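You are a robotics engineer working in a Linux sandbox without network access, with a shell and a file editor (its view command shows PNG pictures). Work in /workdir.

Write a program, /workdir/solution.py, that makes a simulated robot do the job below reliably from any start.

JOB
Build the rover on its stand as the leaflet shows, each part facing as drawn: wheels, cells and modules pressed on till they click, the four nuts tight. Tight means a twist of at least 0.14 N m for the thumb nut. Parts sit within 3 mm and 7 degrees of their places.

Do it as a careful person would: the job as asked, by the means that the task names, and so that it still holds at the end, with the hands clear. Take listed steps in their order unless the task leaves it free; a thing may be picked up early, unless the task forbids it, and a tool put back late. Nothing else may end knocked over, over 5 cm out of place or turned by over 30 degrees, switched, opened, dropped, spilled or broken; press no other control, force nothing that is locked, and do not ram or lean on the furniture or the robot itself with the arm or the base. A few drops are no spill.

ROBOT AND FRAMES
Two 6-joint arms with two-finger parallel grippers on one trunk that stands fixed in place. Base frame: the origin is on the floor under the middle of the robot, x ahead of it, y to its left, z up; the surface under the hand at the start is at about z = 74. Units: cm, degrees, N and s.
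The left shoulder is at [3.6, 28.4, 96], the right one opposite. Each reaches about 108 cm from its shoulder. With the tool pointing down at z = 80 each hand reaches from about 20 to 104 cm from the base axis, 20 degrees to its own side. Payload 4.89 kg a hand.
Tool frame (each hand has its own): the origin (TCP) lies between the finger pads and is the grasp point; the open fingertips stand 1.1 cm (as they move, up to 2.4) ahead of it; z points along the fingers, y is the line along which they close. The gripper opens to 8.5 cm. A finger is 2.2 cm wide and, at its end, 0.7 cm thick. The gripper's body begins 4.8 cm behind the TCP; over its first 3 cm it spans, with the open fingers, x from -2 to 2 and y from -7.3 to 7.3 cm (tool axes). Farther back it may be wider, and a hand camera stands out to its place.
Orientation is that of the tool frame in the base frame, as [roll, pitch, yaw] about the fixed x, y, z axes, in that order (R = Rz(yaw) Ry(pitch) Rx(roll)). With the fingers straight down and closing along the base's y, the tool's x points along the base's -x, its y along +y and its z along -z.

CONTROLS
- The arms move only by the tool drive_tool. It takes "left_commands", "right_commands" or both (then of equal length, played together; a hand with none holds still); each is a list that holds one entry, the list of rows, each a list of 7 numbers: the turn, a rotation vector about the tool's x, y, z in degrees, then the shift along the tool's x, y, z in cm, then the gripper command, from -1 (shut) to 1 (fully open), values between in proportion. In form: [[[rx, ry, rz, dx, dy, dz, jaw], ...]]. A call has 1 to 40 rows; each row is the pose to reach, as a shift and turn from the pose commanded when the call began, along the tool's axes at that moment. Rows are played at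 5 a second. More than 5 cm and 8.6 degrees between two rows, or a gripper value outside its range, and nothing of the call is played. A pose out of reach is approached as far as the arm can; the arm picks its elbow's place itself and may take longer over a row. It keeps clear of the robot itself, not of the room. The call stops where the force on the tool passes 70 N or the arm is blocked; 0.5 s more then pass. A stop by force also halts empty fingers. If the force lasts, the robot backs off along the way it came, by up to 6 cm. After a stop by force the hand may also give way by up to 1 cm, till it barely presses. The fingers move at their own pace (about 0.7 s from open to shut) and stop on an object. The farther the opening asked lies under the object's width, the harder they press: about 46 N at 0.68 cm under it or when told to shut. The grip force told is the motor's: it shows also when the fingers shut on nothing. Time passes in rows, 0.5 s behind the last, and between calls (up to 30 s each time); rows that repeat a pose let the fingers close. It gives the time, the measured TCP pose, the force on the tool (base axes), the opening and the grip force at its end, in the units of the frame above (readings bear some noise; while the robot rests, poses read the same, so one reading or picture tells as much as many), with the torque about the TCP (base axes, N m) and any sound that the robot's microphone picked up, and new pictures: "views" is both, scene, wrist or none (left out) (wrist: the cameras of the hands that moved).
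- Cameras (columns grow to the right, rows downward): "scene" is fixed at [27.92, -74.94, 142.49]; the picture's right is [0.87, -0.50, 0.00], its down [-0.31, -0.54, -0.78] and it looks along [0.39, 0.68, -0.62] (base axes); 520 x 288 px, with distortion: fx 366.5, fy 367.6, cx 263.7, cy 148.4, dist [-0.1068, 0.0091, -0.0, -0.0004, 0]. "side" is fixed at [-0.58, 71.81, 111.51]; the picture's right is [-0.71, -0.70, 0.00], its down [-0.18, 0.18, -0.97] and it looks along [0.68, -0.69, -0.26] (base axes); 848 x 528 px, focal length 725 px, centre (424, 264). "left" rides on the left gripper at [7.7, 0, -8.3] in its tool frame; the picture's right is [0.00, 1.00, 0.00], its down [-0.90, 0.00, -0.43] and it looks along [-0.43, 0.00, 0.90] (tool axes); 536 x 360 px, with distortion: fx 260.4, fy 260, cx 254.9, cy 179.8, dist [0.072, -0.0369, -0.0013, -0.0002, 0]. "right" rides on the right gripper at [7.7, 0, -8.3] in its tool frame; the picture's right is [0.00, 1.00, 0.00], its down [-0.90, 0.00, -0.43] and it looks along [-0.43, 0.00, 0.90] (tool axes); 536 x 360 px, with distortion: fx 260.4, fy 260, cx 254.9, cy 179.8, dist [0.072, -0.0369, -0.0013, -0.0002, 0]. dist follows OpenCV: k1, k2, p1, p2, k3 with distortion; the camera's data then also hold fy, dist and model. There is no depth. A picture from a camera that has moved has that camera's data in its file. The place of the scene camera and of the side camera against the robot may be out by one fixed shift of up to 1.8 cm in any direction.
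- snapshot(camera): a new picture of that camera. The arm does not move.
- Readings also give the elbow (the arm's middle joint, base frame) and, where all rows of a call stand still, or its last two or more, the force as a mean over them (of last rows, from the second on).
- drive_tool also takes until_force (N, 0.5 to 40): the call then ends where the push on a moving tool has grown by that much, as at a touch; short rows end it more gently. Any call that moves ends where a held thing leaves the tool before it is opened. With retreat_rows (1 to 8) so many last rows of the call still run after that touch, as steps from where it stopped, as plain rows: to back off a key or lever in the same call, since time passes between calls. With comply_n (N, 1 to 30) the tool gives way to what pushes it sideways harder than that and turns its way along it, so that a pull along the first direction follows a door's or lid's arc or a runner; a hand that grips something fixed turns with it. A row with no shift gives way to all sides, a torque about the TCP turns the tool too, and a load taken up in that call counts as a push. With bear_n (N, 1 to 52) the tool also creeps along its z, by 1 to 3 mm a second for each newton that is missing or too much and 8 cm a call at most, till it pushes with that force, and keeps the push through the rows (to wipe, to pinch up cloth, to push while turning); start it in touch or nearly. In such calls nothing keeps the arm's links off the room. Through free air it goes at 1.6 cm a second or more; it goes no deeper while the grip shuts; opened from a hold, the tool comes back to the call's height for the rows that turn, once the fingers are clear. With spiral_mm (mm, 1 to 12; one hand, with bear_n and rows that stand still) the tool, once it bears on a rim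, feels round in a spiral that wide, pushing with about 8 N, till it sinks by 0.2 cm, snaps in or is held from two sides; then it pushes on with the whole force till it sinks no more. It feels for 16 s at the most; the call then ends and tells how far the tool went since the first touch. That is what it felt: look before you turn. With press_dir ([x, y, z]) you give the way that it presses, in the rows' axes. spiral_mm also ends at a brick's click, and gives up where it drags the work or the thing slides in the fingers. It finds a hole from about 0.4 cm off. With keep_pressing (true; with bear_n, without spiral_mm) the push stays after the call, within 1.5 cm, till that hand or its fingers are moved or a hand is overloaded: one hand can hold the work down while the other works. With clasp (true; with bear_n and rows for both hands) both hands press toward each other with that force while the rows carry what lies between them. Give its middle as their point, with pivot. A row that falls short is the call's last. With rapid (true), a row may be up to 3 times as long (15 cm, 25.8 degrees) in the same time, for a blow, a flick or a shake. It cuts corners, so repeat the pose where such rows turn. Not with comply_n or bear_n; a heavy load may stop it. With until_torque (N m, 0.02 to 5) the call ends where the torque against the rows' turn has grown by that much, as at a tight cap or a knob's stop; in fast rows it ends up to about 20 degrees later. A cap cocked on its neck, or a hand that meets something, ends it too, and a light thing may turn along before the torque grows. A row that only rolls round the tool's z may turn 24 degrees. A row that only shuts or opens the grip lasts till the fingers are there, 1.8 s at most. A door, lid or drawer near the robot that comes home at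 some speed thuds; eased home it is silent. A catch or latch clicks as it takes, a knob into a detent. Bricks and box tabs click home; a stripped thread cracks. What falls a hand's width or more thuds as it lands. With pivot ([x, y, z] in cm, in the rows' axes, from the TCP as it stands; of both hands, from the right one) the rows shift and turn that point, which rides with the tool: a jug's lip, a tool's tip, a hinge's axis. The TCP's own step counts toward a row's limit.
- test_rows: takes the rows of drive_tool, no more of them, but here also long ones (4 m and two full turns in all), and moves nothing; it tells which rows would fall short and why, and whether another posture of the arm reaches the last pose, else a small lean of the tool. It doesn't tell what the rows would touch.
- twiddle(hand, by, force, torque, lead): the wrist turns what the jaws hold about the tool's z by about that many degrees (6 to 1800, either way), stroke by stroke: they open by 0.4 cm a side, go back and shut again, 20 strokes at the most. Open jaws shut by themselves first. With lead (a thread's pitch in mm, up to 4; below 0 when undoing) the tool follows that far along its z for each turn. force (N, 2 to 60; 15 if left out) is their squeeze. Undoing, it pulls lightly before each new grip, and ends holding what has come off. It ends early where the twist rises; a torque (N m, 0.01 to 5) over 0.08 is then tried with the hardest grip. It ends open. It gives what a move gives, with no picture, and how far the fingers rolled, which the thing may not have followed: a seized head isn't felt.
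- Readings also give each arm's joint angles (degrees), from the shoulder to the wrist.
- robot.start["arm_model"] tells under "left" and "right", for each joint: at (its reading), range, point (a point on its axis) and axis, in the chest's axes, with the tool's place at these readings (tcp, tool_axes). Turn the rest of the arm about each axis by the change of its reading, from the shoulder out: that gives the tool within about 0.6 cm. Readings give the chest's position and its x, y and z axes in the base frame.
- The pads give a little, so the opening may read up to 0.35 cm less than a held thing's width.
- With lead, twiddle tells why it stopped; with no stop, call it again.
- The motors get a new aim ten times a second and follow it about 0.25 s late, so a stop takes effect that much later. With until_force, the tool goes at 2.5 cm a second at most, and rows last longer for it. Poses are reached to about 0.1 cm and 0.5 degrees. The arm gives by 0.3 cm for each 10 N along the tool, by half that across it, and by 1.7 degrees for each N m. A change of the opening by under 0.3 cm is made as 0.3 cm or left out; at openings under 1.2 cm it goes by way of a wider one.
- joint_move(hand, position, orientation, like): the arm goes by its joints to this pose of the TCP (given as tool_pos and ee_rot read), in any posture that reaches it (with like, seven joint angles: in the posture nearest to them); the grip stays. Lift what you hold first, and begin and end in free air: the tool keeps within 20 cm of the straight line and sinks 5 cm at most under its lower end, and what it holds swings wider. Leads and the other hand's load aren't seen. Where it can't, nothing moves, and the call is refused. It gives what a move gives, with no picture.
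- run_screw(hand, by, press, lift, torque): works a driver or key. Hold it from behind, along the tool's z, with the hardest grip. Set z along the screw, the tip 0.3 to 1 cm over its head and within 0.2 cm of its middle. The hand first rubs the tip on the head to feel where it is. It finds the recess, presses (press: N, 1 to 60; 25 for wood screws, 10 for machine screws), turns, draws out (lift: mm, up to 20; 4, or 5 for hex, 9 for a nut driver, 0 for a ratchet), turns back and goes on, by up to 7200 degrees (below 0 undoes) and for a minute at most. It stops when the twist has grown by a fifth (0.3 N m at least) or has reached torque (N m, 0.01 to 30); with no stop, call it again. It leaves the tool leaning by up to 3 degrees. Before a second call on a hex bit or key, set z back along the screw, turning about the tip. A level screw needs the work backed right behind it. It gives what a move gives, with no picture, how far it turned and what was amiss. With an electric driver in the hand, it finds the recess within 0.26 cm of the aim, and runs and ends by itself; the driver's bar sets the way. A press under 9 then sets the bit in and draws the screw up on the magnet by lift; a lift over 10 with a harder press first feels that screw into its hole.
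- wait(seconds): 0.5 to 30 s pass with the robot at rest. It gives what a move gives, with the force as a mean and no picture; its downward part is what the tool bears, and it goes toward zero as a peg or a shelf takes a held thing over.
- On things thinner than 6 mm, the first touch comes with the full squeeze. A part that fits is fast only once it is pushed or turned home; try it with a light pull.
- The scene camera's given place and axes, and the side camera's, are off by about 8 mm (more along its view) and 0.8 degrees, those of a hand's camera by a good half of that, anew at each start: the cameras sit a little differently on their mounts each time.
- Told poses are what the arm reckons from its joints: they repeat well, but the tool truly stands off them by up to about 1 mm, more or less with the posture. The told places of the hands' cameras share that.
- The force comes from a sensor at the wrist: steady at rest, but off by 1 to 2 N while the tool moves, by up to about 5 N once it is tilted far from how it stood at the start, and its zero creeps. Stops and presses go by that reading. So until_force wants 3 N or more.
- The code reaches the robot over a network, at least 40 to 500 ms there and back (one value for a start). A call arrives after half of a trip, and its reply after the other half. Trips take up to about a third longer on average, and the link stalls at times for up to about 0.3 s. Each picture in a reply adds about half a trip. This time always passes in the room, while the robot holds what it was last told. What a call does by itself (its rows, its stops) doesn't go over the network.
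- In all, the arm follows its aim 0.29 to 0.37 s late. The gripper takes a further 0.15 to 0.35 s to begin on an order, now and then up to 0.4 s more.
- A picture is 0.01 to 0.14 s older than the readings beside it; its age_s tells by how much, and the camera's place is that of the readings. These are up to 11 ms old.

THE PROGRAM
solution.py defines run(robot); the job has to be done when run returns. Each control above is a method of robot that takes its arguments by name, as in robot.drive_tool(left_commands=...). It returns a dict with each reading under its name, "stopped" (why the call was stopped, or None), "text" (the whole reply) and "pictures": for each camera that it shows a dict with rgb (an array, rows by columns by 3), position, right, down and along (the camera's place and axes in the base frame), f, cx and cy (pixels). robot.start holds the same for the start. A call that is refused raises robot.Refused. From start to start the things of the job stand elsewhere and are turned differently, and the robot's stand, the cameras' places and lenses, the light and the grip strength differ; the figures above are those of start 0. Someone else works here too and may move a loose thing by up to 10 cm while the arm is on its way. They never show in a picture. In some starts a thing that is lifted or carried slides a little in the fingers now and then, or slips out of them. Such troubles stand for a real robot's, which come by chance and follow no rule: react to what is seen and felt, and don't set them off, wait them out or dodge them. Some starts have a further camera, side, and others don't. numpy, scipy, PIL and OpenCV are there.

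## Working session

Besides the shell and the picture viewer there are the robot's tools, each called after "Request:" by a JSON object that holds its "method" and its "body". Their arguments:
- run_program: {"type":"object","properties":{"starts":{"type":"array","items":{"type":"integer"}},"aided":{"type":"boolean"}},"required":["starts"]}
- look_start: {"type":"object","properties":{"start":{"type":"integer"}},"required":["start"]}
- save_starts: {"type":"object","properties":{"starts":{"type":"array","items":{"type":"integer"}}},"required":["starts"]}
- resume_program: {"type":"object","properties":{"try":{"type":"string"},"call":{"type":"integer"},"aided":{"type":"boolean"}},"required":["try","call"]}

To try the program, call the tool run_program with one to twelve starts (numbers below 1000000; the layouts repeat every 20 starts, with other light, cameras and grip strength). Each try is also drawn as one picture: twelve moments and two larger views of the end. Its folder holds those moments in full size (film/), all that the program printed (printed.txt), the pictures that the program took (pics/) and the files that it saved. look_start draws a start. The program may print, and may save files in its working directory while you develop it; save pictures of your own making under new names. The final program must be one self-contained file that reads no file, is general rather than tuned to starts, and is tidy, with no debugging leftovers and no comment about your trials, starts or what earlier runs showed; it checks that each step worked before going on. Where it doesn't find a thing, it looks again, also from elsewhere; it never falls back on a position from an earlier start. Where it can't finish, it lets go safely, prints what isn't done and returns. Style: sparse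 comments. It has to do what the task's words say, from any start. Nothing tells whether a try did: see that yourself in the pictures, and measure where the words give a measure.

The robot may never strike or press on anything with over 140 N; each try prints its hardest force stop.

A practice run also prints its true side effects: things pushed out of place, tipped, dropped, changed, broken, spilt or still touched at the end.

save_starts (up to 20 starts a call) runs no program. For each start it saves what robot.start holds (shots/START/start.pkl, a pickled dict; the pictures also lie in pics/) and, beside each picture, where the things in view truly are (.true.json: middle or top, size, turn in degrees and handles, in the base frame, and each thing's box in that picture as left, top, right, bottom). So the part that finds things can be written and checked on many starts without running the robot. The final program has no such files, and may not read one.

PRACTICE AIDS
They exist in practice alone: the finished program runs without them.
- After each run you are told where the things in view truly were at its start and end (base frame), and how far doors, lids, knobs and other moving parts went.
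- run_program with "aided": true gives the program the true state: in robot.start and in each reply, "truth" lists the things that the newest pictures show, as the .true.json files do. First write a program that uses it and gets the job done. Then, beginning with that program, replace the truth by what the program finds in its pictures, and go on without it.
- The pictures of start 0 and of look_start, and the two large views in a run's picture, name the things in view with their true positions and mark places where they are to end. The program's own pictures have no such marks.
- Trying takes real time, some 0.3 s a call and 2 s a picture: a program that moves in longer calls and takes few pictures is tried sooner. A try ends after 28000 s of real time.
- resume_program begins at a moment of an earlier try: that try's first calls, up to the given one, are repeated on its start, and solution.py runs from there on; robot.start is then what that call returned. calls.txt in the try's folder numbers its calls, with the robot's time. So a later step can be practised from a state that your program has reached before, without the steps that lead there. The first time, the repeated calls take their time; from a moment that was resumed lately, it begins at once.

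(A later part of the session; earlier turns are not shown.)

```bash
cd /workdir; cat src/d_vision.py src/e_search.py
```

```text
# ---------------------------------------------------------------- vision

LUMA_WEIGHT = np.eye(3) - 0.5 / 3


def table_colour(image):
    small = cv2.resize(image, None, fx=0.25, fy=0.25, interpolation=cv2.INTER_AREA).reshape(-1, 3)
    red, green = np.log((small[:, 0] + 4) / (small[:, 2] + 4)), np.log((small[:, 1] + 4) ** 2 / (small[:, 0] + 4) / (small[:, 2] + 4))
    likely = (small[:, 1] > 55) & (green > 0.12) & (green < 0.6) & (np.abs(red) < 0.4)
    return np.median(small[likely], axis=0) if likely.sum() > 200 else np.array([150.0, 175.0, 150.0])


class View:
    """One hand picture, undistorted and scaled so that the table is (1, 1, 1)."""

    def __init__(self, picture, mount, tool, opening):
        self.mount, self.tool, self.opening = mount, tool, opening
        right, along = unit(np.asarray(picture['right'], float)), unit(np.asarray(picture['along'], float))
        down = unit(np.cross(along, right))
        self.told = frame(np.c_[np.cross(down, along), down, along], picture['position'])
        self.f, self.middle = picture['f'], np.array([picture['cx'], picture['cy']])
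        lens = np.array([[self.f, 0, picture['cx']], [0, picture.get('fy', self.f), picture['cy']], [0, 0, 1]])
        ideal = lens.copy()
        ideal[1, 1] = self.f
        rgb = np.asarray(picture['rgb'], np.float32)
        self.size = np.array(rgb.shape[1::-1])
        maps = cv2.initUndistortRectifyMap(lens, np.asarray(picture.get('dist', np.zeros(5)), float), None, ideal,
                                           tuple(self.size), cv2.CV_32FC1)
        valid = (maps[0] >= 0) & (maps[0] <= self.size[0] - 1), (maps[1] >= 0) & (maps[1] <= self.size[1] - 1)
        spans = np.nonzero(valid[0].mean(0) > 0.8)[0], np.nonzero(valid[1].mean(1) > 0.8)[0]
        self.low, self.high = np.array([span[[0, -1]] for span in spans]).T
        rgb = np.clip(cv2.remap(rgb, *maps, cv2.INTER_CUBIC, borderMode=cv2.BORDER_REPLICATE), 0, 255)
        self.table = table_colour(rgb)
        self.image = rgb / self.table.astype(np.float32)

    @property
    def pose(self):
        return self.told @ self.mount

    def project(self, points):
        local = apply(inverse(self.pose), points)
        return local[..., :2] / np.maximum(local[..., 2:], 0.5) * self.f + self.middle

    def rays(self, pixels):
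        flat = (np.asarray(pixels, float) - self.middle) / self.f
        return unit(np.c_[flat, np.ones(len(flat))] @ self.pose[:3, :3].T)

    def contains(self, pixels, border=0):
        return np.all((pixels >= self.low + border) & (pixels <= self.high - border), axis=-1)

    def hand(self):
        return finger_shape(self.opening).at(self.tool)


def shaded(material, normal):
    return PALETTE[material] * (0.56 + 0.44 * np.maximum(normal[:, 2:], -0.2))


class Edges:
    """The visible edges of a shape in one view, with the picture's evidence across each."""
    STEP = 0.5

    def __init__(self, view, shape, pose, scenery, reach):
        placed, eye = shape.at(pose), view.pose[:3, 3]
        step = 4.0 * np.linalg.norm(pose[:3, 3] - eye) / view.f
        rows = np.vstack([shape.creases(step), placed.outlines(eye, step)])
        index, local = rows[:, 0].astype(int), rows[:, 1:4]
        points = placed.points(index, local)
        pixels = view.project(points)
        tangent = view.project(points + 0.01 * np.einsum('nij,nj->ni', placed.axes[index], rows[:, 4:])) - pixels
        normal = unit(tangent[:, ::-1] * (1, -1))
        keep = view.contains(pixels, 4) & (np.linalg.norm(tangent, axis=1) > 0.01 / step) & (placed.distance(points) > -0.004)
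        index, local, points, pixels, normal = (a[keep] for a in (index, local, points, pixels, normal))

        world = Shape.union([placed, view.hand(), *scenery])
        probes = np.vstack([pixels + side * normal for side in (-0.3, 0.3, -1.3, 1.3)])
        depth, hit, facing = world.cast(eye, view.rays(probes))
        material = np.where(hit >= 0, world.material[hit], 0)
        facing[hit < 0] = 0.75 * Z
        colour = shaded(material, facing).reshape(4, -1, 3)
        depth, hit, facing, material = depth.reshape(4, -1), hit.reshape(4, -1), facing.reshape(4, -1, 3), material.reshape(4, -1)
        depth = depth - np.linalg.norm(points - eye, axis=1)
        own = (hit >= 0) & (hit < len(placed))
        keep = (depth[:2].min(0) > -0.25) & (own[:2] & (np.abs(depth[:2]) < 0.25)).any(0)
        keep &= ~((depth < -0.5) & ~own).any(0)
        keep &= (material[0] != material[1]) | (np.einsum('ni,ni->n', facing[0], facing[1]) < 0.7)
        contrast = (colour[1] + colour[3] - colour[0] - colour[2]) / 2 @ LUMA_WEIGHT
        keep &= np.linalg.norm(contrast, axis=1) > 0.05
        self.view, self.index, self.local, self.normal = view, index[keep], local[keep], normal[keep]
        self.points, self.pixels = shape.points(self.index, self.local), pixels[keep]
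        self.offsets = np.arange(-reach, reach + 0.01, self.STEP)
        self.peaks, self.places = self.evidence(unit(contrast[keep]) @ LUMA_WEIGHT)

    def evidence(self, expected):
        """Strength and place of each step in the expected sense along the normals."""
        if not len(expected):
            return np.zeros((2, 0, len(self.offsets)))
        line = np.arange(-3, len(self.offsets) + 3) * self.STEP + self.offsets[0]
        grid = self.pixels[:, None] + line[None, :, None] * self.normal[:, None]
        tangent = self.normal[:, None, ::-1] * (1, -1)
        profile = sum(cv2.remap(self.view.image, (grid + t * tangent).astype(np.float32), None, cv2.INTER_LINEAR,
                                borderMode=cv2.BORDER_REPLICATE) for t in (-1.2, 0, 1.2)) / 3
        profile = np.einsum('nsc,nc->ns', profile, expected)
        slope = (profile[:, 4:] - profile[:, :-4] + profile[:, 3:-1] - profile[:, 1:-3]) / 3
        before, here, after = slope[:, :-2], slope[:, 1:-1], slope[:, 2:]
        peaks = np.where((here > before) & (here >= after) & (here > 0.008), here, 0)
        fine = 0.5 * (before - after) / np.minimum(before - 2 * here + after, -1e-9)
        return peaks, self.offsets + self.STEP * np.clip(fine, -0.5, 0.5)

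    def match(self, points, sigma):
        """Residual in pixels, weight, and gradient by each point's place."""
        pose = self.view.pose
        pixels = self.view.project(points)
        miss = self.places - np.einsum('ni,ni->n', pixels - self.pixels, self.normal)[:, None]
        best = np.arange(len(miss)), (np.sqrt(self.peaks) * np.exp(-0.5 * (miss / (1.5 * sigma)) ** 2)).argmax(1)
        residual, strength = miss[best], self.peaks[best]
        weight = strength ** 2 / (strength ** 2 + 0.035 ** 2) / (1 + (residual / sigma) ** 2) ** 2
        slant = np.einsum('ni,ni->n', self.normal, (pixels - self.view.middle) / self.view.f)
        depth = (points - pose[:3, 3]) @ pose[:3, 2]
        return residual, weight, (np.c_[self.normal, -slant] * (self.view.f / depth)[:, None]) @ pose[:3, :3].T


ROUGH = ((14, 7.0), (9, 4.0), (6, 2.5))
FINE = ((4, 1.5), (2.5, 0.8), (2, 0.5))


def stiffness(degrees, cm, axes=np.eye(3)):
    """The weight of a belief that a pose is right within these spreads along the axes."""
    turn = np.kron(np.eye(2), axes)
    return turn @ np.diag(np.r_[np.radians(np.ones(3) * degrees), np.ones(3) * cm] ** -2.0) @ turn.T


def fit(shape, pose, views, scenery, belief, passes=FINE, calibrate=False, expected=None, sizing=0.0):
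    """Moves a shape onto the pictures' edges; returns its pose and the share of its edges that were found.

    belief ties the pose to the expected one. With calibrate, the camera's mount is corrected as well.
    sizing is the share by which the shape's size may be off, so that size doesn't pass for distance.
    """
    expected = pose if expected is None else expected
    size = 12 + 3 * len(views)
    prior = np.zeros((size, size))
    for k, view in enumerate(views):
        sight = sizing * (pose - view.pose)[:3, 3]
        prior[12 + 3 * k:15 + 3 * k, 12 + 3 * k:15 + 3 * k] = np.linalg.inv(0.03 ** 2 * np.eye(3) + np.outer(sight, sight))
    prior[:6, :6] = belief
    prior[6:12, 6:12] = stiffness(0.7, (0.5, 0.5, 0.9)) if calibrate else stiffness(1e-4, 1e-5)
    drift, found = np.zeros((len(views), 3)), [np.zeros(1)]
    for reach, sigma in passes:
        edges = [Edges(view, shape, pose, scenery, reach) for view in views]
        for _ in range(3):
            state = np.r_[twist_between(expected, pose), twist_between(np.eye(4), views[0].mount) * calibrate, drift.ravel()]
            normal, pull, found = prior.copy(), -prior @ state, [np.zeros(1)]
            for k, seen in enumerate(edges):
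                if not len(seen.points):
                    continue
                points, told = apply(pose, seen.points), seen.view.told[:3, :3]
                residual, weight, gradient = seen.match(points + drift[k], sigma)
                slope = np.zeros((len(points), size))
                slope[:, :6] = np.c_[np.cross(points - pose[:3, 3], gradient), gradient]
                slope[:, 6:12] = -np.c_[np.cross(points - seen.view.pose[:3, 3], gradient) @ told, gradient @ told]
                slope[:, 12 + 3 * k:15 + 3 * k] = gradient
                normal += slope.T @ (slope * weight[:, None]) / sigma ** 2
                pull += slope.T @ (weight * residual) / sigma ** 2
                found.append(weight)
            step = np.linalg.solve(normal, pull)
            pose, drift = twisted(pose, step[:6]), drift + step[12:].reshape(-1, 3)
            if calibrate:
                views[0].mount[:] = twisted(views[0].mount, step[6:12])
    return pose, float(np.concatenate(found).mean())


# ---------------------------------------------------------------- finding parts

TINT = np.array([[1 / 3, 1 / 3, 1 / 3], [1, -1, 0], [0, -1, 1]])
TINT_LOW, TINT_STEP, TINT_BINS = np.array([-2.0, -1.1, -1.5]), np.array([0.1, 0.02, 0.025]), (28, 120, 104)
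SURE = 3.0


def tint(colours):
    """Brightness, redness and blueness on a log scale."""
    return np.log(colours + 0.1) @ TINT.T


def likelihoods():
    """For every colour bin, how much likelier each material is than just anything (log)."""
    grid = (np.indices(TINT_BINS).reshape(3, -1).T + 0.5) * TINT_STEP + TINT_LOW
    table = np.zeros((len(grid), len(MATERIALS)), np.float32)
    for m, name in enumerate(MATERIALS):
        for cluster in np.array(LOOKS[name][1:]) / 100:
            root = np.zeros((3, 3))
            root[np.tril_indices(3)] = cluster[4:]
            square = (np.linalg.solve(root, (grid - cluster[1:4]).T) ** 2).sum(0)
            table[:, m] += cluster[0] * 0.075 / np.prod(np.diag(root)) * (1 + square / 5) ** -4
    return np.log(table + 0.03)


def colour_bins(view):
    bins = np.clip(((tint(view.image) - TINT_LOW) / TINT_STEP).astype(int), 0, np.array(TINT_BINS) - 1)
    return np.ravel_multi_index(np.moveaxis(bins, -1, 0), TINT_BINS).astype(np.int32)


class Backdrop:
    """What a view should show without the loose parts, and how well that explains each pixel."""

    def __init__(self, view, things, leaflet, rim):
        self.view, self.eye, self.code = view, view.pose[:3, 3], colour_bins(view)
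        height, width = self.code.shape
        pixels = np.indices((height // 2, width // 2)).reshape(2, -1).T[:, ::-1] * 2 + 0.5
        self.rays = view.rays(pixels)
        self.depth = (TABLE - self.eye[2]) / np.minimum(self.rays[:, 2], -0.01)
        spots = (self.eye + self.rays * self.depth[:, None])[:, :2]
        self.label = np.where(np.all((spots > rim[0]) & (spots < rim[1]), axis=1), 0, -1)
        self.paint(leaflet, -1)
        self.paint(view.hand(), -1)
        self.paint(things)
        self.explain()

    def paint(self, shape, label=None):
        depth, hit, _ = shape.cast(self.eye, self.rays)
        front = depth < self.depth
        self.depth[front], self.label[front] = depth[front], shape.material[hit[front]] if label is None else label

    def explain(self):
        height, width = self.code.shape
        label = np.pad(self.label.reshape(height // 2, width // 2).repeat(2, 0).repeat(2, 1), 2, 'edge')
        self.base = np.full(self.code.shape, -np.inf, np.float32)
        for row, column in ((0, 2), (4, 2), (2, 0), (2, 4)):
            near = label[row:row + height, column:column + width]
            self.base = np.maximum(self.base, np.where(near < 0, np.inf, LIKELIHOOD[self.code, near]))

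    def gain(self, points, material):
        """How much better the material explains the picture at each point, and whether that point is seen."""
        pixels = self.view.project(points)
        inside = self.view.contains(pixels, 1)
        column, row = np.moveaxis((pixels * inside[..., None] + 0.5).astype(int), -1, 0)
        base = self.base[row, column]
        depth = self.depth[row // 2 * (self.code.shape[1] // 2) + column // 2]
        seen = inside & (base < np.inf) & (np.linalg.norm(points - self.eye, axis=-1) < depth + 0.6)
        return np.clip(LIKELIHOOD[self.code[row, column], material] - base, -SURE, SURE) * seen, seen

    def seeds(self, kind):
        """Places where unexplained patches of the kind's colours lie, with their areas."""
        marked = (LIKELIHOOD[:, kind.keys].max(1) > LIKELIHOOD_BEST - 1)[self.code] & (LIKELIHOOD_BEST[self.code] > self.base + 2)
        marked = cv2.morphologyEx(marked.astype(np.uint8), cv2.MORPH_OPEN, np.ones((2, 2)))
        _, _, stats, middles = cv2.connectedComponentsWithStats(cv2.morphologyEx(marked, cv2.MORPH_CLOSE, np.ones((3, 3))))
        for area, (column, row) in zip(stats[1:, 4], middles[1:]):
            cell = int(row) // 2 * (self.code.shape[1] // 2) + int(column) // 2
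            ray = self.rays[cell]
            depth = self.depth[cell] + kind.key_height / min(ray[2], -0.3)
            if area * (depth / self.view.f) ** 2 > kind.least_patch and depth < 60:
                yield self.eye + depth * ray, area


def sphere(count):
    z, around = spaced(count, 1), 2.39996 * np.arange(count)
    return np.c_[np.sqrt(1 - z * z) * np.cos(around), np.sqrt(1 - z * z) * np.sin(around), z]


BEARINGS = sphere(160)


@functools.cache
def sprites(kind):
    """For each bearing: sample points on what is seen of the part, their materials, and the area seen."""
    grid = np.stack(np.meshgrid(spaced(36, 1), spaced(36, 1), [0]), -1).reshape(-1, 3) * kind.radius
    rows = []
    for bearing in BEARINGS:
        eye = kind.middle + 300 * bearing
        rays = unit(apply(swing(Z, bearing) @ spin(Z, 27), grid) + kind.middle - eye)
        depth, hit, _ = kind.shape.cast(eye, rays)
        hits = np.nonzero(hit >= 0)[0]
        chosen = hits[np.linspace(0, len(hits) - 1, 110).astype(int)]
        rows.append((eye + rays[chosen] * depth[chosen, None], kind.shape.material[hit[chosen]], len(hits) * (kind.radius / 18) ** 2))
    return [np.array(column) for column in zip(*rows)]


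def likeness(kind, poses, backdrops):
    """For each pose: the evidence that the part lies so, and the area of it that the views could see."""
    points, materials, areas = sprites(kind)
    turn, place = poses[:, :3, :3], poses[:, :3, 3]
    evidence, area = np.zeros((2, len(poses)))
    for backdrop in backdrops:
        bearing = (np.einsum('ni,nij->nj', backdrop.eye - place - turn @ kind.middle, turn) @ BEARINGS.T).argmax(1)
        gain, seen = backdrop.gain(points[bearing] @ turn.transpose(0, 2, 1) + place[:, None], materials[bearing])
        evidence += gain.mean(1) * areas[bearing]
        area += seen.mean(1) * areas[bearing]
    return evidence, area


@functools.cache
def resting(kind):
    """The corners of the part's hull, and the unlike ways in which it can lie on a table."""
    hull = ConvexHull(kind.skin)
    ups, weight = [], kind.middle
    faces = np.unique(np.round(hull.equations, 3), axis=0)
    for face in faces[np.argsort(-faces[:, :3] @ weight - faces[:, 3])]:
        support = kind.skin[kind.skin @ face[:3] + face[3] > -0.03]
        flat = apply(swing(face[:3], Z), support - weight)[:, :2]
        if ConvexHull(flat, qhull_options='QJ').equations[:, 2].max() < 0.12:
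            if all(angle(apply(same, face[:3]), -up) > 9 for up in ups for same in kind.same):
                ups.append(-face[:3])
    corners = kind.skin[np.unique((kind.skin @ sphere(300).T).argmax(0))]
    return np.vstack([corners, kind.skin[::len(kind.skin) // 40]]), [swing(up, Z) for up in ups]


class Ground:
    """Heights of what loose parts may lie on."""
    CELL = 0.25

    def __init__(self, stand, shapes):
        self.corner, self.maps = stand[:2, 3] - 30, []
        cells = np.c_[np.indices((240, 240)).reshape(2, -1).T * self.CELL + self.corner, np.full(240 ** 2, TABLE)]
        eye = stand[:3, 3] + 3000 * Z
        rays = unit(cells - eye)
        for shape in shapes:
            self.maps.append(np.maximum(eye[2] + shape.cast(eye, rays)[0] * rays[:, 2], TABLE).reshape(240, 240))

    def height(self, points, layer):
        cell = np.clip(((points[..., :2] - self.corner) / self.CELL + 0.5).astype(int), 0, 239)
        return self.maps[layer][cell[..., 0], cell[..., 1]]

    def settle(self, kind, poses):
        """Lowers each pose till the part touches: the chassis if its middle is over that, else table or trays."""
        points = resting(kind)[0] @ poses[:, :3, :3].transpose(0, 2, 1) + poses[:, None, :3, 3]
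        aboard = self.height(poses[:, :3, :3] @ kind.middle + poses[:, :3, 3], 1) > TABLE + 2
        floor = np.where(aboard[:, None], self.height(points, 1), self.height(points, 0))
        poses[:, 2, 3] += (floor - points[..., 2]).max(1)
        return poses


def jostled(kind, poses, count, tilt, turn, cm, random):
    """Random neighbours of the poses, turned about the part's middle."""
    poses = poses[random.integers(len(poses), size=count)]
    spread = np.radians([tilt, tilt, turn]) * np.c_[np.tile(random.random((count, 1)) < 0.5, 2), np.ones(count)]
    middle = poses[:, :3, :3] @ kind.middle + poses[:, :3, 3] + random.normal(size=(count, 3)) * cm
    poses[:, :3, :3] = Rotation.from_rotvec(random.normal(size=(count, 3)) * spread).as_matrix() @ poses[:, :3, :3]
    poses[:, :3, 3] = middle - poses[:, :3, :3] @ kind.middle
    return poses


def search(kind, seed, backdrops, ground, known=()):
    """A few unlike poses near the seed in which the part explains the pictures, the best first."""
    random = np.random.default_rng(0)
    step = 0.25 + kind.radius / 7
    offsets = [np.array([x, y, 0]) * step for x in (-1, 0, 1) for y in (-1, 0, 1)]
    turned = [spin(Z, yaw) @ rest for rest in resting(kind)[1]
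              for yaw in range(0, 1 if kind.axis is not None and abs(apply(rest, kind.axis)[2]) > 0.99 else 360, 15)]
    poses = np.array(turned).repeat(len(offsets), 0)
    poses[:, :3, 3] = seed + np.tile(offsets, (len(turned), 1)) - poses[:, :3, :3] @ kind.key_middle
    poses = np.array([*ground.settle(kind, poses), *(pose for pose in known if gap(pose, shift(seed))[0] < 4)])
    evidence = likeness(kind, poses, backdrops)[0]
    results, least = [], max(0, 0.5 * evidence.max())
    while len(results) < 3 and evidence.max() > least:
        best = poses[evidence.argmax()][None]
        evidence[kind.turn_between(best[0], poses) < 35] = 0
        for scale in (1, 0.7, 0.5, 0.3):
            best = np.vstack([best, ground.settle(kind, jostled(kind, best, 80, 10 * scale, 10 * scale, 0.6 * step * scale, random))])
            scores = likeness(kind, best, backdrops)[0]
            best = best[np.argsort(-scores)[:5]]
        results.append((scores.max(), best[0]))
    return [pose for _, pose in sorted(results, key=lambda result: -result[0])]


def proof(kind, pose, backdrops):
    """Like likeness(), for one pose and pixel by pixel."""
    shape, middle, evidence, area = kind.shape.at(pose), apply(pose, kind.middle), 0.0, 1e-6
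    for backdrop in backdrops:
        rays = backdrop.rays[backdrop.rays @ (middle - backdrop.eye) > np.sqrt(abs(np.sum((middle - backdrop.eye) ** 2) - kind.radius ** 2))]
        depth, hit, _ = shape.cast(backdrop.eye, rays)
        depth, rays, hit = depth[hit >= 0], rays[hit >= 0], hit[hit >= 0]
        gain, seen = backdrop.gain(backdrop.eye + rays * depth[:, None], shape.material[hit])
        patch = (2 * depth / backdrop.view.f) ** 2 * (rays @ backdrop.view.pose[:3, 2]) ** 3
        evidence, area = evidence + gain @ patch, area + seen @ patch
    return evidence, area


LIKELIHOOD = likelihoods()
LIKELIHOOD_BEST = LIKELIHOOD.max(1)
```

```bash
cd /workdir; cat src/f_world.py src/g_arm.py
```

```text
# ---------------------------------------------------------------- the bench as the robot knows it

class Part:
    def __init__(self, kind, pose):
        self.kind, self.pose = kind, pose
        self.seen_by, self.views, self.stays_free = None, [], False

    @property
    def shape(self):
        return self.kind.shape.at(self.pose)

    @property
    def skin(self):
        return apply(self.pose, self.kind.skin)

    @property
    def middle(self):
        return apply(self.pose, self.kind.middle)


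class Place(Part):
    """Where a part is to be put: it goes in by the depth, and is made fast by a click or a thread, or not at all."""

    def __init__(self, kind, pose, depth=0.0, fastening=None, host=None, cost=0.0):
        super().__init__(kind, pose)
        self.depth, self.fastening, self.host, self.cost = depth, fastening, host, cost
        self.out = pose[:3, 1] if depth and kind.name == 'wheel' else Z
        self.most_tilt = 3 if fastening == 'thread' else 20 if fastening and kind.name in SLOTS else 63
        self.least_gap = -0.15 if depth and kind.name == 'cell' else 0.08

    def nearest(self, pose):
        """Of the poses that look alike in this place, the one nearest to the given one."""
        return min((self.pose @ same for same in self.kind.same), key=lambda own: gap(own, pose)[1])

    def misfit(self, pose):
        """By how many cm and degrees a part in this pose is off."""
        kind = self.kind
        if kind.axis is None:
            return gap(self.nearest(pose), pose)
        return gap(self.pose, pose)[0], angle(self.nearest(pose)[:3, :3] @ kind.axis, pose[:3, :3] @ kind.axis)

    def blockers(self, bench, but=None):
        """The loose parts that lie where this one has to pass."""
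        swept = Shape.union([self.shape.at(shift(self.out * rise)) for rise in np.linspace(0, self.depth + 1, 4)])
        return [part for part in bench.loose if part is not but and np.linalg.norm(part.middle - self.middle) < 20
                and swept.distance(part.skin[::3]).min() < 0.35]


class Step:
    """One part of the leaflet."""

    def __init__(self, name, depth, fastening, host, pose):
        self.kind, self.depth, self.fastening, self.host, self.pose = KINDS[name], depth, fastening, KINDS[host], pose

    def seat(self, bench):
        host = next(part for part in bench.built if part.kind is self.host)
        return Place(self.kind, host.pose @ self.pose, self.depth, self.fastening, host)


STAGES = [[Step(*step, pose) for pose in poses] for *step, poses in STEPS]
ORDER = [step for stage in STAGES for step in stage]


def table_votes(views, points):
    """For each point: in how many views it has the table's colour, and in how many it is seen."""
    votes, seen = np.zeros((2, *points.shape[:-1]))
    for view in views:
        height, width = view.image.shape[:2]
        cells = np.indices((height // 8 + 1, width // 8 + 1))
        hidden = view.hand().cast(view.pose[:3, 3], view.rays(cells.reshape(2, -1).T[:, ::-1] * 8 + 4))[1] >= 0
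        hidden = cv2.dilate(hidden.reshape(cells.shape[1:]).astype(np.uint8), np.ones((3, 3))) > 0
        pixels = view.project(points)
        inside = view.contains(pixels, 2)
        column, row = np.moveaxis((pixels * inside[..., None] + 0.5).astype(int), -1, 0)
        inside &= ~hidden[row // 8, column // 8]
        votes += inside & (LIKELIHOOD[colour_bins(view), 0] > 0)[row, column]
        seen += inside
    return votes, seen


def find_rim(views):
    """Opposite corners of the table top."""
    cells = np.stack(np.meshgrid(np.arange(10.0, 130), np.arange(-100.0, 100), [TABLE], indexing='ij'), -1)[:, :, 0]
    votes, seen = table_votes(views, cells)
    top = cv2.morphologyEx((votes > 0.4 * seen).astype(np.uint8), cv2.MORPH_OPEN, np.ones((5, 5)))
    _, labels, stats, _ = cv2.connectedComponentsWithStats(cv2.morphologyEx(top, cv2.MORPH_CLOSE, np.ones((5, 5))))
    spots = cells[labels == 1 + stats[1:, 4].argmax(), :2]
    return np.percentile(spots, 0.3, axis=0), np.percentile(spots, 99.7, axis=0)


def find_leaflet(views, stand):
    """The leaflet's pose: where the table shows just outside its border but not inside."""
    def border(inset):
        sides = [(0, s * (21.1 - inset), z) for s in (-1, 1) for z in np.arange(1.5, 9)]
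        return apply(LEAN, [(0, y, inset) for y in np.linspace(-19, 19, 20)] + sides)

    grid = itertools.product(np.arange(10, 32), np.arange(-18, 19, 1.5), np.arange(-15, 16, 3))
    poses = np.array([stand @ shift(x, y, 0) @ spin(Z, yaw) for x, y, yaw in grid])
    probes = np.einsum('nij,skj->nski', poses[:, :3, :3], np.stack([border(-1.2), border(1.2)])) + poses[:, None, None, :3, 3]
    votes, seen = table_votes(views, probes)
    best = poses[(votes.sum(2) / (seen.sum(2) + 1) @ (1, -1)).argmax()]
    return fit(LEAFLET, best, views, [CHASSIS.at(stand)], stiffness((0.01, 0.01, 9), (3, 3, 0.01)), ROUGH)[0]


def nearest(backdrops, point):
    """The four closest views that show the point."""
    showing = [backdrop for backdrop in backdrops if backdrop.gain(point[None], 0)[1][0]]
    return sorted(showing, key=lambda backdrop: np.linalg.norm(backdrop.eye - point))[:4]


class Bench:
    """The stand, the parts built in and the loose ones."""

    def __init__(self, stand, views):
        self.stand, self.built, self.loose = stand, [Part(KINDS['chassis'], stand)], []
        self.rim, self.leaflet = find_rim(views), EASEL.at(find_leaflet(views, stand))
        self.leaflet_skin, self.ground = self.leaflet.skin(1.0), self.survey_ground()

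    def fixtures(self, without=None):
        return Shape.union([TRAYS.at(self.stand), *(part.shape for part in self.built if part is not without)])

    def survey_ground(self):
        return Ground(self.stand, [TRAYS.at(self.stand), self.fixtures()])

    def scenery(self, without=None):
        return [self.fixtures(without), self.leaflet, *(part.shape for part in self.loose if part is not without)]

    def outlook(self, kind):
        """The bench without loose parts, with the rover as it will be when the last part of this kind is due."""
        later = copy.copy(self)
        later.built, later.loose = self.built[:1], []
        for step in ORDER[:max(i for i, step in enumerate(ORDER) if step.kind is kind)]:
            later.built.append(step.seat(later))
        return later

    def wanted(self, kind):
        return kind.count - sum(part.kind is kind for part in self.built + self.loose)

    def sharpen(self, part, views, passes=ROUGH[2:] + FINE):
        """Refines a loose part's pose on the edges in the views; returns the share of edges found."""
        pose, support = fit(part.kind.shape, part.pose, views, self.scenery(part), stiffness(5, (0.3, 0.3, 0.15)), passes, sizing=0.01)
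        part.pose = part.kind.squared(pose)
        return support

    def level(self, part, views):
        """Refines the pose once more, square on the table if the part lies nearly so."""
        kind, pose, belief = part.kind, part.pose, stiffness(5, 0.2)
        up = pose[2, :3]
        if kind.axis is None:
            square = np.sign(up) * (np.abs(up) == np.abs(up).max())
        else:
            along = kind.axis * (up @ kind.axis)
            square = along if abs(up @ kind.axis) > 0.7 else up - along
        laid = moved(swing(pose[:3, :3] @ square, Z) @ pose, pose[:3, 3])
        in_slot = kind.name in SLOTS and up[2] > 0.9 and abs(pose[2, 3] - TABLE - HOLDER_TOP) < 0.25
        laid = shift(0, 0, TABLE + HOLDER_TOP - laid[2, 3] if in_slot else TABLE - apply(laid, kind.skin)[:, 2].min()) @ laid
        free, support = fit(kind.shape, pose, views, self.scenery(part), belief, sizing=0.01)
        part.pose = free
        if angle(up, square) < 6:
            on_table = abs((laid - pose)[2, 3]) < 0.25
            laid = laid if on_table else moved(laid, pose[:3, 3])
            belief = stiffness((0.1, 0.1, 5), (0.2, 0.2, 0.03 if on_table else 0.2))
            laid, level_support = fit(kind.shape, laid, views, self.scenery(part), belief, sizing=0.01)
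            part.pose = laid if level_support > 0.85 * support else free
        return support

    def realign(self, host, views, others):
        """Corrects the rover's pose, which has some play on the stand, by what the views show of the host."""
        shown = self.built if host is self.built[0] else [host]
        shape = Shape.union([part.shape for part in shown]).at(inverse(host.pose))
        scenery = [TRAYS.at(self.stand), *others, *(part.shape for part in self.built + self.loose if part not in shown)]
        pose, support = fit(shape, host.pose, views, scenery, stiffness((0.03, 0.03, 0.5), (0.1, 0.1, 0.01)), ROUGH[2:] + FINE, sizing=0.005)
        move = pose @ inverse(host.pose)
        log('realign', dtw(host.pose, pose), round(support, 2))
        for part in self.built:
            part.pose = move @ part.pose
        return move

    def decide(self, kind, poses, backdrops):
        """The part in the best of the poses and their look-alikes, or None if none is borne out."""
        near = nearest(backdrops, apply(poses[0], kind.middle))
        options = []
        for pose in poses + [poses[0] @ twin for twin in kind.twins] if near else ():
            part = Part(kind, pose)
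            support = self.sharpen(part, [backdrop.view for backdrop in near])
            evidence, area = proof(kind, part.pose, near)
            options.append((evidence * (0.4 + support), evidence / area, support, part))
        if options:
            _, quality, support, part = max(options, key=lambda option: option[0])
            part.rate = (quality, support, sorted([o[0] for o in options if kind.turn_between(part.pose, o[3].pose) > 30] + [0])[-1] / _)
            if quality > 0.5 and support > 0.25:
                return part
        return None

    def backdrops(self, views):
        fixtures = self.fixtures()
        return [Backdrop(view, fixtures, self.leaflet, self.rim) for view in views]

    def shows(self, part, views):
        """Whether the views bear out that the part lies so."""
        evidence, area = likeness(part.kind, part.pose[None], self.backdrops(views))
        return evidence[0] > 0.5 * area[0]

    def update(self, views, hints=()):
        """Checks the loose parts that the views show, and takes in those that lie somewhere new; hints are likely parts."""
        backdrops = self.backdrops(views)

        def rate(kind, pose):
            evidence, area = (value[0] for value in likeness(kind, pose[None], backdrops))
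            return evidence / max(area, 1e-6), area / sprites(kind)[2].mean(), evidence

        def admit(part):
            self.loose.append(part)
            for backdrop in backdrops:
                if backdrop.view.contains(backdrop.view.project(part.middle), -25 * part.kind.radius):
                    backdrop.paint(part.shape)
                    backdrop.explain()

        known, self.loose = sorted(self.loose, key=lambda part: -part.kind.radius), []
        for part in known:
            quality, glimpses, _ = rate(part.kind, part.pose)
            if glimpses < 0.5 or quality > 0.7:
                admit(part)
        for _ in range(2):
            found = [(kind, poses) for kind in KINDS.values() if self.wanted(kind) > 0
                     for poses in self.candidates(kind, backdrops, [part.pose for part in hints if part.kind is kind])]
            while found:
                found = [(rate(kind, poses[0]), kind, poses) for kind, poses in found if self.wanted(kind) > 0]
                found = sorted(((evidence / (glimpses + 1), kind, poses) for (quality, glimpses, evidence), kind, poses in found
                                if quality > 0.5 and glimpses > 0.6), key=lambda entry: entry[0])
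                found = [entry[1:] for entry in found]
                part = self.decide(*found.pop(), backdrops) if found else None
                if part:
                    admit(part)

    def candidates(self, kind, backdrops, known):
        seeds = sorted((seed for backdrop in backdrops for seed in backdrop.seeds(kind)), key=lambda seed: -seed[1])
        tried = []
        for seed, _ in seeds:
            if len(tried) < 14 and all(np.linalg.norm(seed - other) > 1.2 + kind.radius / 4 for other in tried):
                tried.append(seed)
                poses = search(kind, seed, nearest(backdrops, seed), self.ground, known)
                if poses:
                    yield poses


# ---------------------------------------------------------------- arms

DOWN = frame(np.diag([-1.0, 1.0, -1.0]))
CAMERA = frame(np.c_[Y, unit(np.array([-0.9, 0, -0.43])), unit(np.array([-0.43, 0, 0.9]))], (7.7, 0, -8.3))
WIDE = 8.5
SETTLING = np.linalg.inv(stiffness(0.2, 0.05))


class Setback(Exception):
    """A step did not go as planned."""


def wrap(degrees):
    return (degrees + 180) % 360 - 180


def lean_and_heading(pose):
    lean = swing(-Z, pose[:3, 2])
    level = lean[:3, :3].T @ pose[:3, 1]
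    return Rotation.from_matrix(lean[:3, :3]).as_rotvec(), np.degrees(np.arctan2(-level[0], level[1]))


def camera_aimed(target, distance, heading, tilt):
    """The tool pose whose camera looks at the target, tilted from straight down toward the heading."""
    tool = spin(Z, heading) @ spin(Y, 25.5 - tilt) @ DOWN
    camera = tool @ CAMERA
    return moved(tool, np.asarray(target) - distance * camera[:3, 2] - camera[:3, 3])


class Hand:
    """One arm: its reach, its moves and its camera."""

    def __init__(self, robot, name):
        self.robot, self.name, self.reply = robot, name, robot.start
        self.side = 1 if name == 'left' else -1
        self.mount, self.stand = np.eye(4), None
        self.park = moved(DOWN, (42, 58 * self.side, 108))
        self.aim, self.doubt, self.jaw = self.pose, SETTLING.copy(), min(WIDE, self.opening)
        self.tare, self.clicked = np.zeros(3), False
        model = robot.start['arm_model'][name]
        chest = frame(np.array(robot.start['chest axes']).T, robot.start['chest position'])
        points, axes = apply(chest, model['point']), np.array(model['axis']) @ chest[:3, :3].T
        self.base, tool = points[0], self.pose
        self.wrist = (tool[:3, 3] - points[5]) @ tool[:3, 2]
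        wrist = tool[:3, 3] - self.wrist * tool[:3, 2]
        self.offset = (wrist - self.base) @ axes[1]
        self.knuckle = np.linalg.norm(np.cross(wrist - points[4], axes[1]))
        self.links = [np.linalg.norm(np.cross(points[b] - points[a], axes[1])) for a, b in ((1, 3), (3, 4))]
        self.roll_sense, self.roll_zero = np.sign(axes[6] @ tool[:3, 2]), 0.0
        self.roll_zero = model['at'][6] - self.posture(tool)[1]

    def read(self, what):
        return np.array(self.reply[f'{self.name}_{what}'], float)

    @property
    def pose(self):
        return frame(Rotation.from_euler('xyz', self.read('ee_rot'), degrees=True).as_matrix(), self.read('tool_pos'))

    @property
    def opening(self):
        return float(self.read('opening'))

    @property
    def force(self):
        return self.read('force') - self.tare

    def posture(self, tool):
        """For one tool pose or many: slack in the reach, the last joint's angle, and points along the wrist and forearm."""
        wrist = tool[..., :3, 3] - self.wrist * tool[..., :3, 2]
        flat = (wrist - self.base)[..., :2]
        distance = np.maximum(np.linalg.norm(flat, axis=-1), abs(self.offset) + 0.1)
        heading = np.arctan2(flat[..., 1], flat[..., 0]) - np.arcsin(self.offset / distance)
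        across = np.stack([-np.sin(heading), np.cos(heading), 0 * heading], -1)
        ahead = unit(np.cross(tool[..., :3, 2], across))
        knuckle = wrist - self.knuckle * ahead
        chord = knuckle - self.offset * across - self.base
        length, (upper, fore) = np.linalg.norm(chord, axis=-1, keepdims=True), self.links
        along = (length ** 2 + upper ** 2 - fore ** 2) / (2 * length)
        elbow = self.base + unit(chord) * along + np.cross(unit(chord), across) * np.sqrt(np.maximum(upper ** 2 - along ** 2, 0))
        roll = np.degrees(np.arctan2((ahead * -tool[..., :3, 1]).sum(-1), (ahead * tool[..., :3, 0]).sum(-1)))
        links = np.concatenate([np.linspace(wrist, knuckle - 2 * ahead, 3), np.linspace(knuckle, self.base + chord, 3),
                                np.linspace(self.base + chord, elbow, 5)])
        slack = np.minimum(upper + fore - 1.0 - length[..., 0], distance - 24)
        return slack, wrap(self.roll_zero + self.roll_sense * roll), links

    def reaches(self, tool):
        slack, roll, _ = self.posture(tool)
        return (slack > 0) & (np.abs(roll) < 166)

    def line(self, start, end, step=4.5):
        """Poses from start to end, turning the way round that the last joint allows."""
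        (lean, heading), (last_lean, last_heading) = lean_and_heading(start), lean_and_heading(end)
        turn = wrap(last_heading - heading)
        for turn in (turn, turn - 360 * np.sign(turn)):
            swept = np.hypot(turn, np.degrees(np.linalg.norm(last_lean - lean)))
            count = int(np.ceil(max(gap(start, end)[0] / step, swept / min(7.5, 4 * step), 1)))
            poses = [frame(Rotation.from_rotvec(lean + t * (last_lean - lean)).as_matrix(), start[:3, 3] + t * (end - start)[:3, 3])
                     @ spin(Z, heading + t * turn) @ DOWN for t in np.arange(1, count + 1) / count]
            if np.abs(np.diff(self.posture(np.array([start] + poses))[1])).max() < 90:
                break
        return poses

    def call(self, control, **arguments):
        try:
            self.reply = getattr(self.robot, control)(**arguments)
        except self.robot.Refused as refusal:
            raise Setback(f'a call was refused: {refusal}') from None
        self.clicked |= bool(re.search('heard:.*(snap|click)', self.reply['text']))
        return self.reply['stopped']

    def play(self, poses, jaw=None, **options):
        """Drives through the poses; returns whether a touch ended that, as until_force asks."""
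        if jaw is not None:
            self.jaw = jaw
        command = float(np.clip(self.jaw / WIDE * 2 - 1, -1, 1))
        while poses:
            rows = []
            for pose in poses[:40]:
                twist = twist_between(np.eye(4), inverse(self.aim) @ pose)
                if rows and np.linalg.norm(twist[:3]) > 2.7:
                    break
                rows.append([*np.degrees(twist[:3]).tolist(), *twist[3:].tolist(), command])
            stopped = self.call('drive_tool', **{f'{self.name}_commands': [rows]}, **options)
            played, poses = poses[:len(rows)], poses[len(rows):]
            if stopped and 'as was asked' not in stopped:
                self.forget_aim()
                raise Setback(f'the {self.name} hand {stopped.split(";")[0]}')
            if stopped:
                passed = [twisted(a, t * twist_between(a, b)) for a, b in zip([self.aim] + played, played) for t in np.linspace(0, 1, 9)]
                played = [min(passed, key=lambda pose: np.dot(gap(pose, self.pose), (1, 0.1)))]
                self.doubt += SETTLING
            lever = np.eye(6)
            lever[3:, :3] = np.cross((played[-1] - self.aim)[:3, 3], np.eye(3))
            self.aim, self.doubt = played[-1], lever @ self.doubt @ lever.T + SETTLING / 200
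            if stopped:
                return True
        return False

    def forget_aim(self):
        self.aim, self.doubt = self.pose, 4 * SETTLING

    def follow(self, poses, **options):
        """Plays poses through free air. Rows count from the commanded pose, which isn't told: the readings correct its estimate."""
        touched = self.play(poses + poses[-1:], **options)
        if not touched:
            distance, turn = gap(self.aim, self.pose)
            if distance > 0.5 or turn > 2:
                self.doubt += np.linalg.inv(stiffness(turn + 0.1, distance + 0.1))
            gain = self.doubt @ np.linalg.inv(self.doubt + SETTLING)
            self.aim, self.doubt = twisted(self.aim, gain @ twist_between(self.aim, self.pose)), self.doubt - gain @ self.doubt
        return touched

    def go(self, *waypoints, step=4.5, **options):
        legs = zip((self.aim, *waypoints), waypoints)
        return self.follow([pose for start, end in legs for pose in self.line(start, end, step)], **options)

    def push(self, end, step=0.15, **options):
        """A slow move that may touch."""
        return self.play(self.line(self.aim, end, step) + [end] * 2, **options)

    def grip(self, jaw):
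        self.play([self.aim] * 4, jaw)
        return self.opening

    def ease(self, out):
        """Takes the push off."""
        self.push(shift(out * ((self.pose - self.aim)[:3, 3] @ out)) @ self.aim, step=0.4)

    def look(self):
        picture = self.robot.snapshot(camera=self.name)['pictures'][self.name]
        return View(picture, self.mount, self.pose, self.opening)
```

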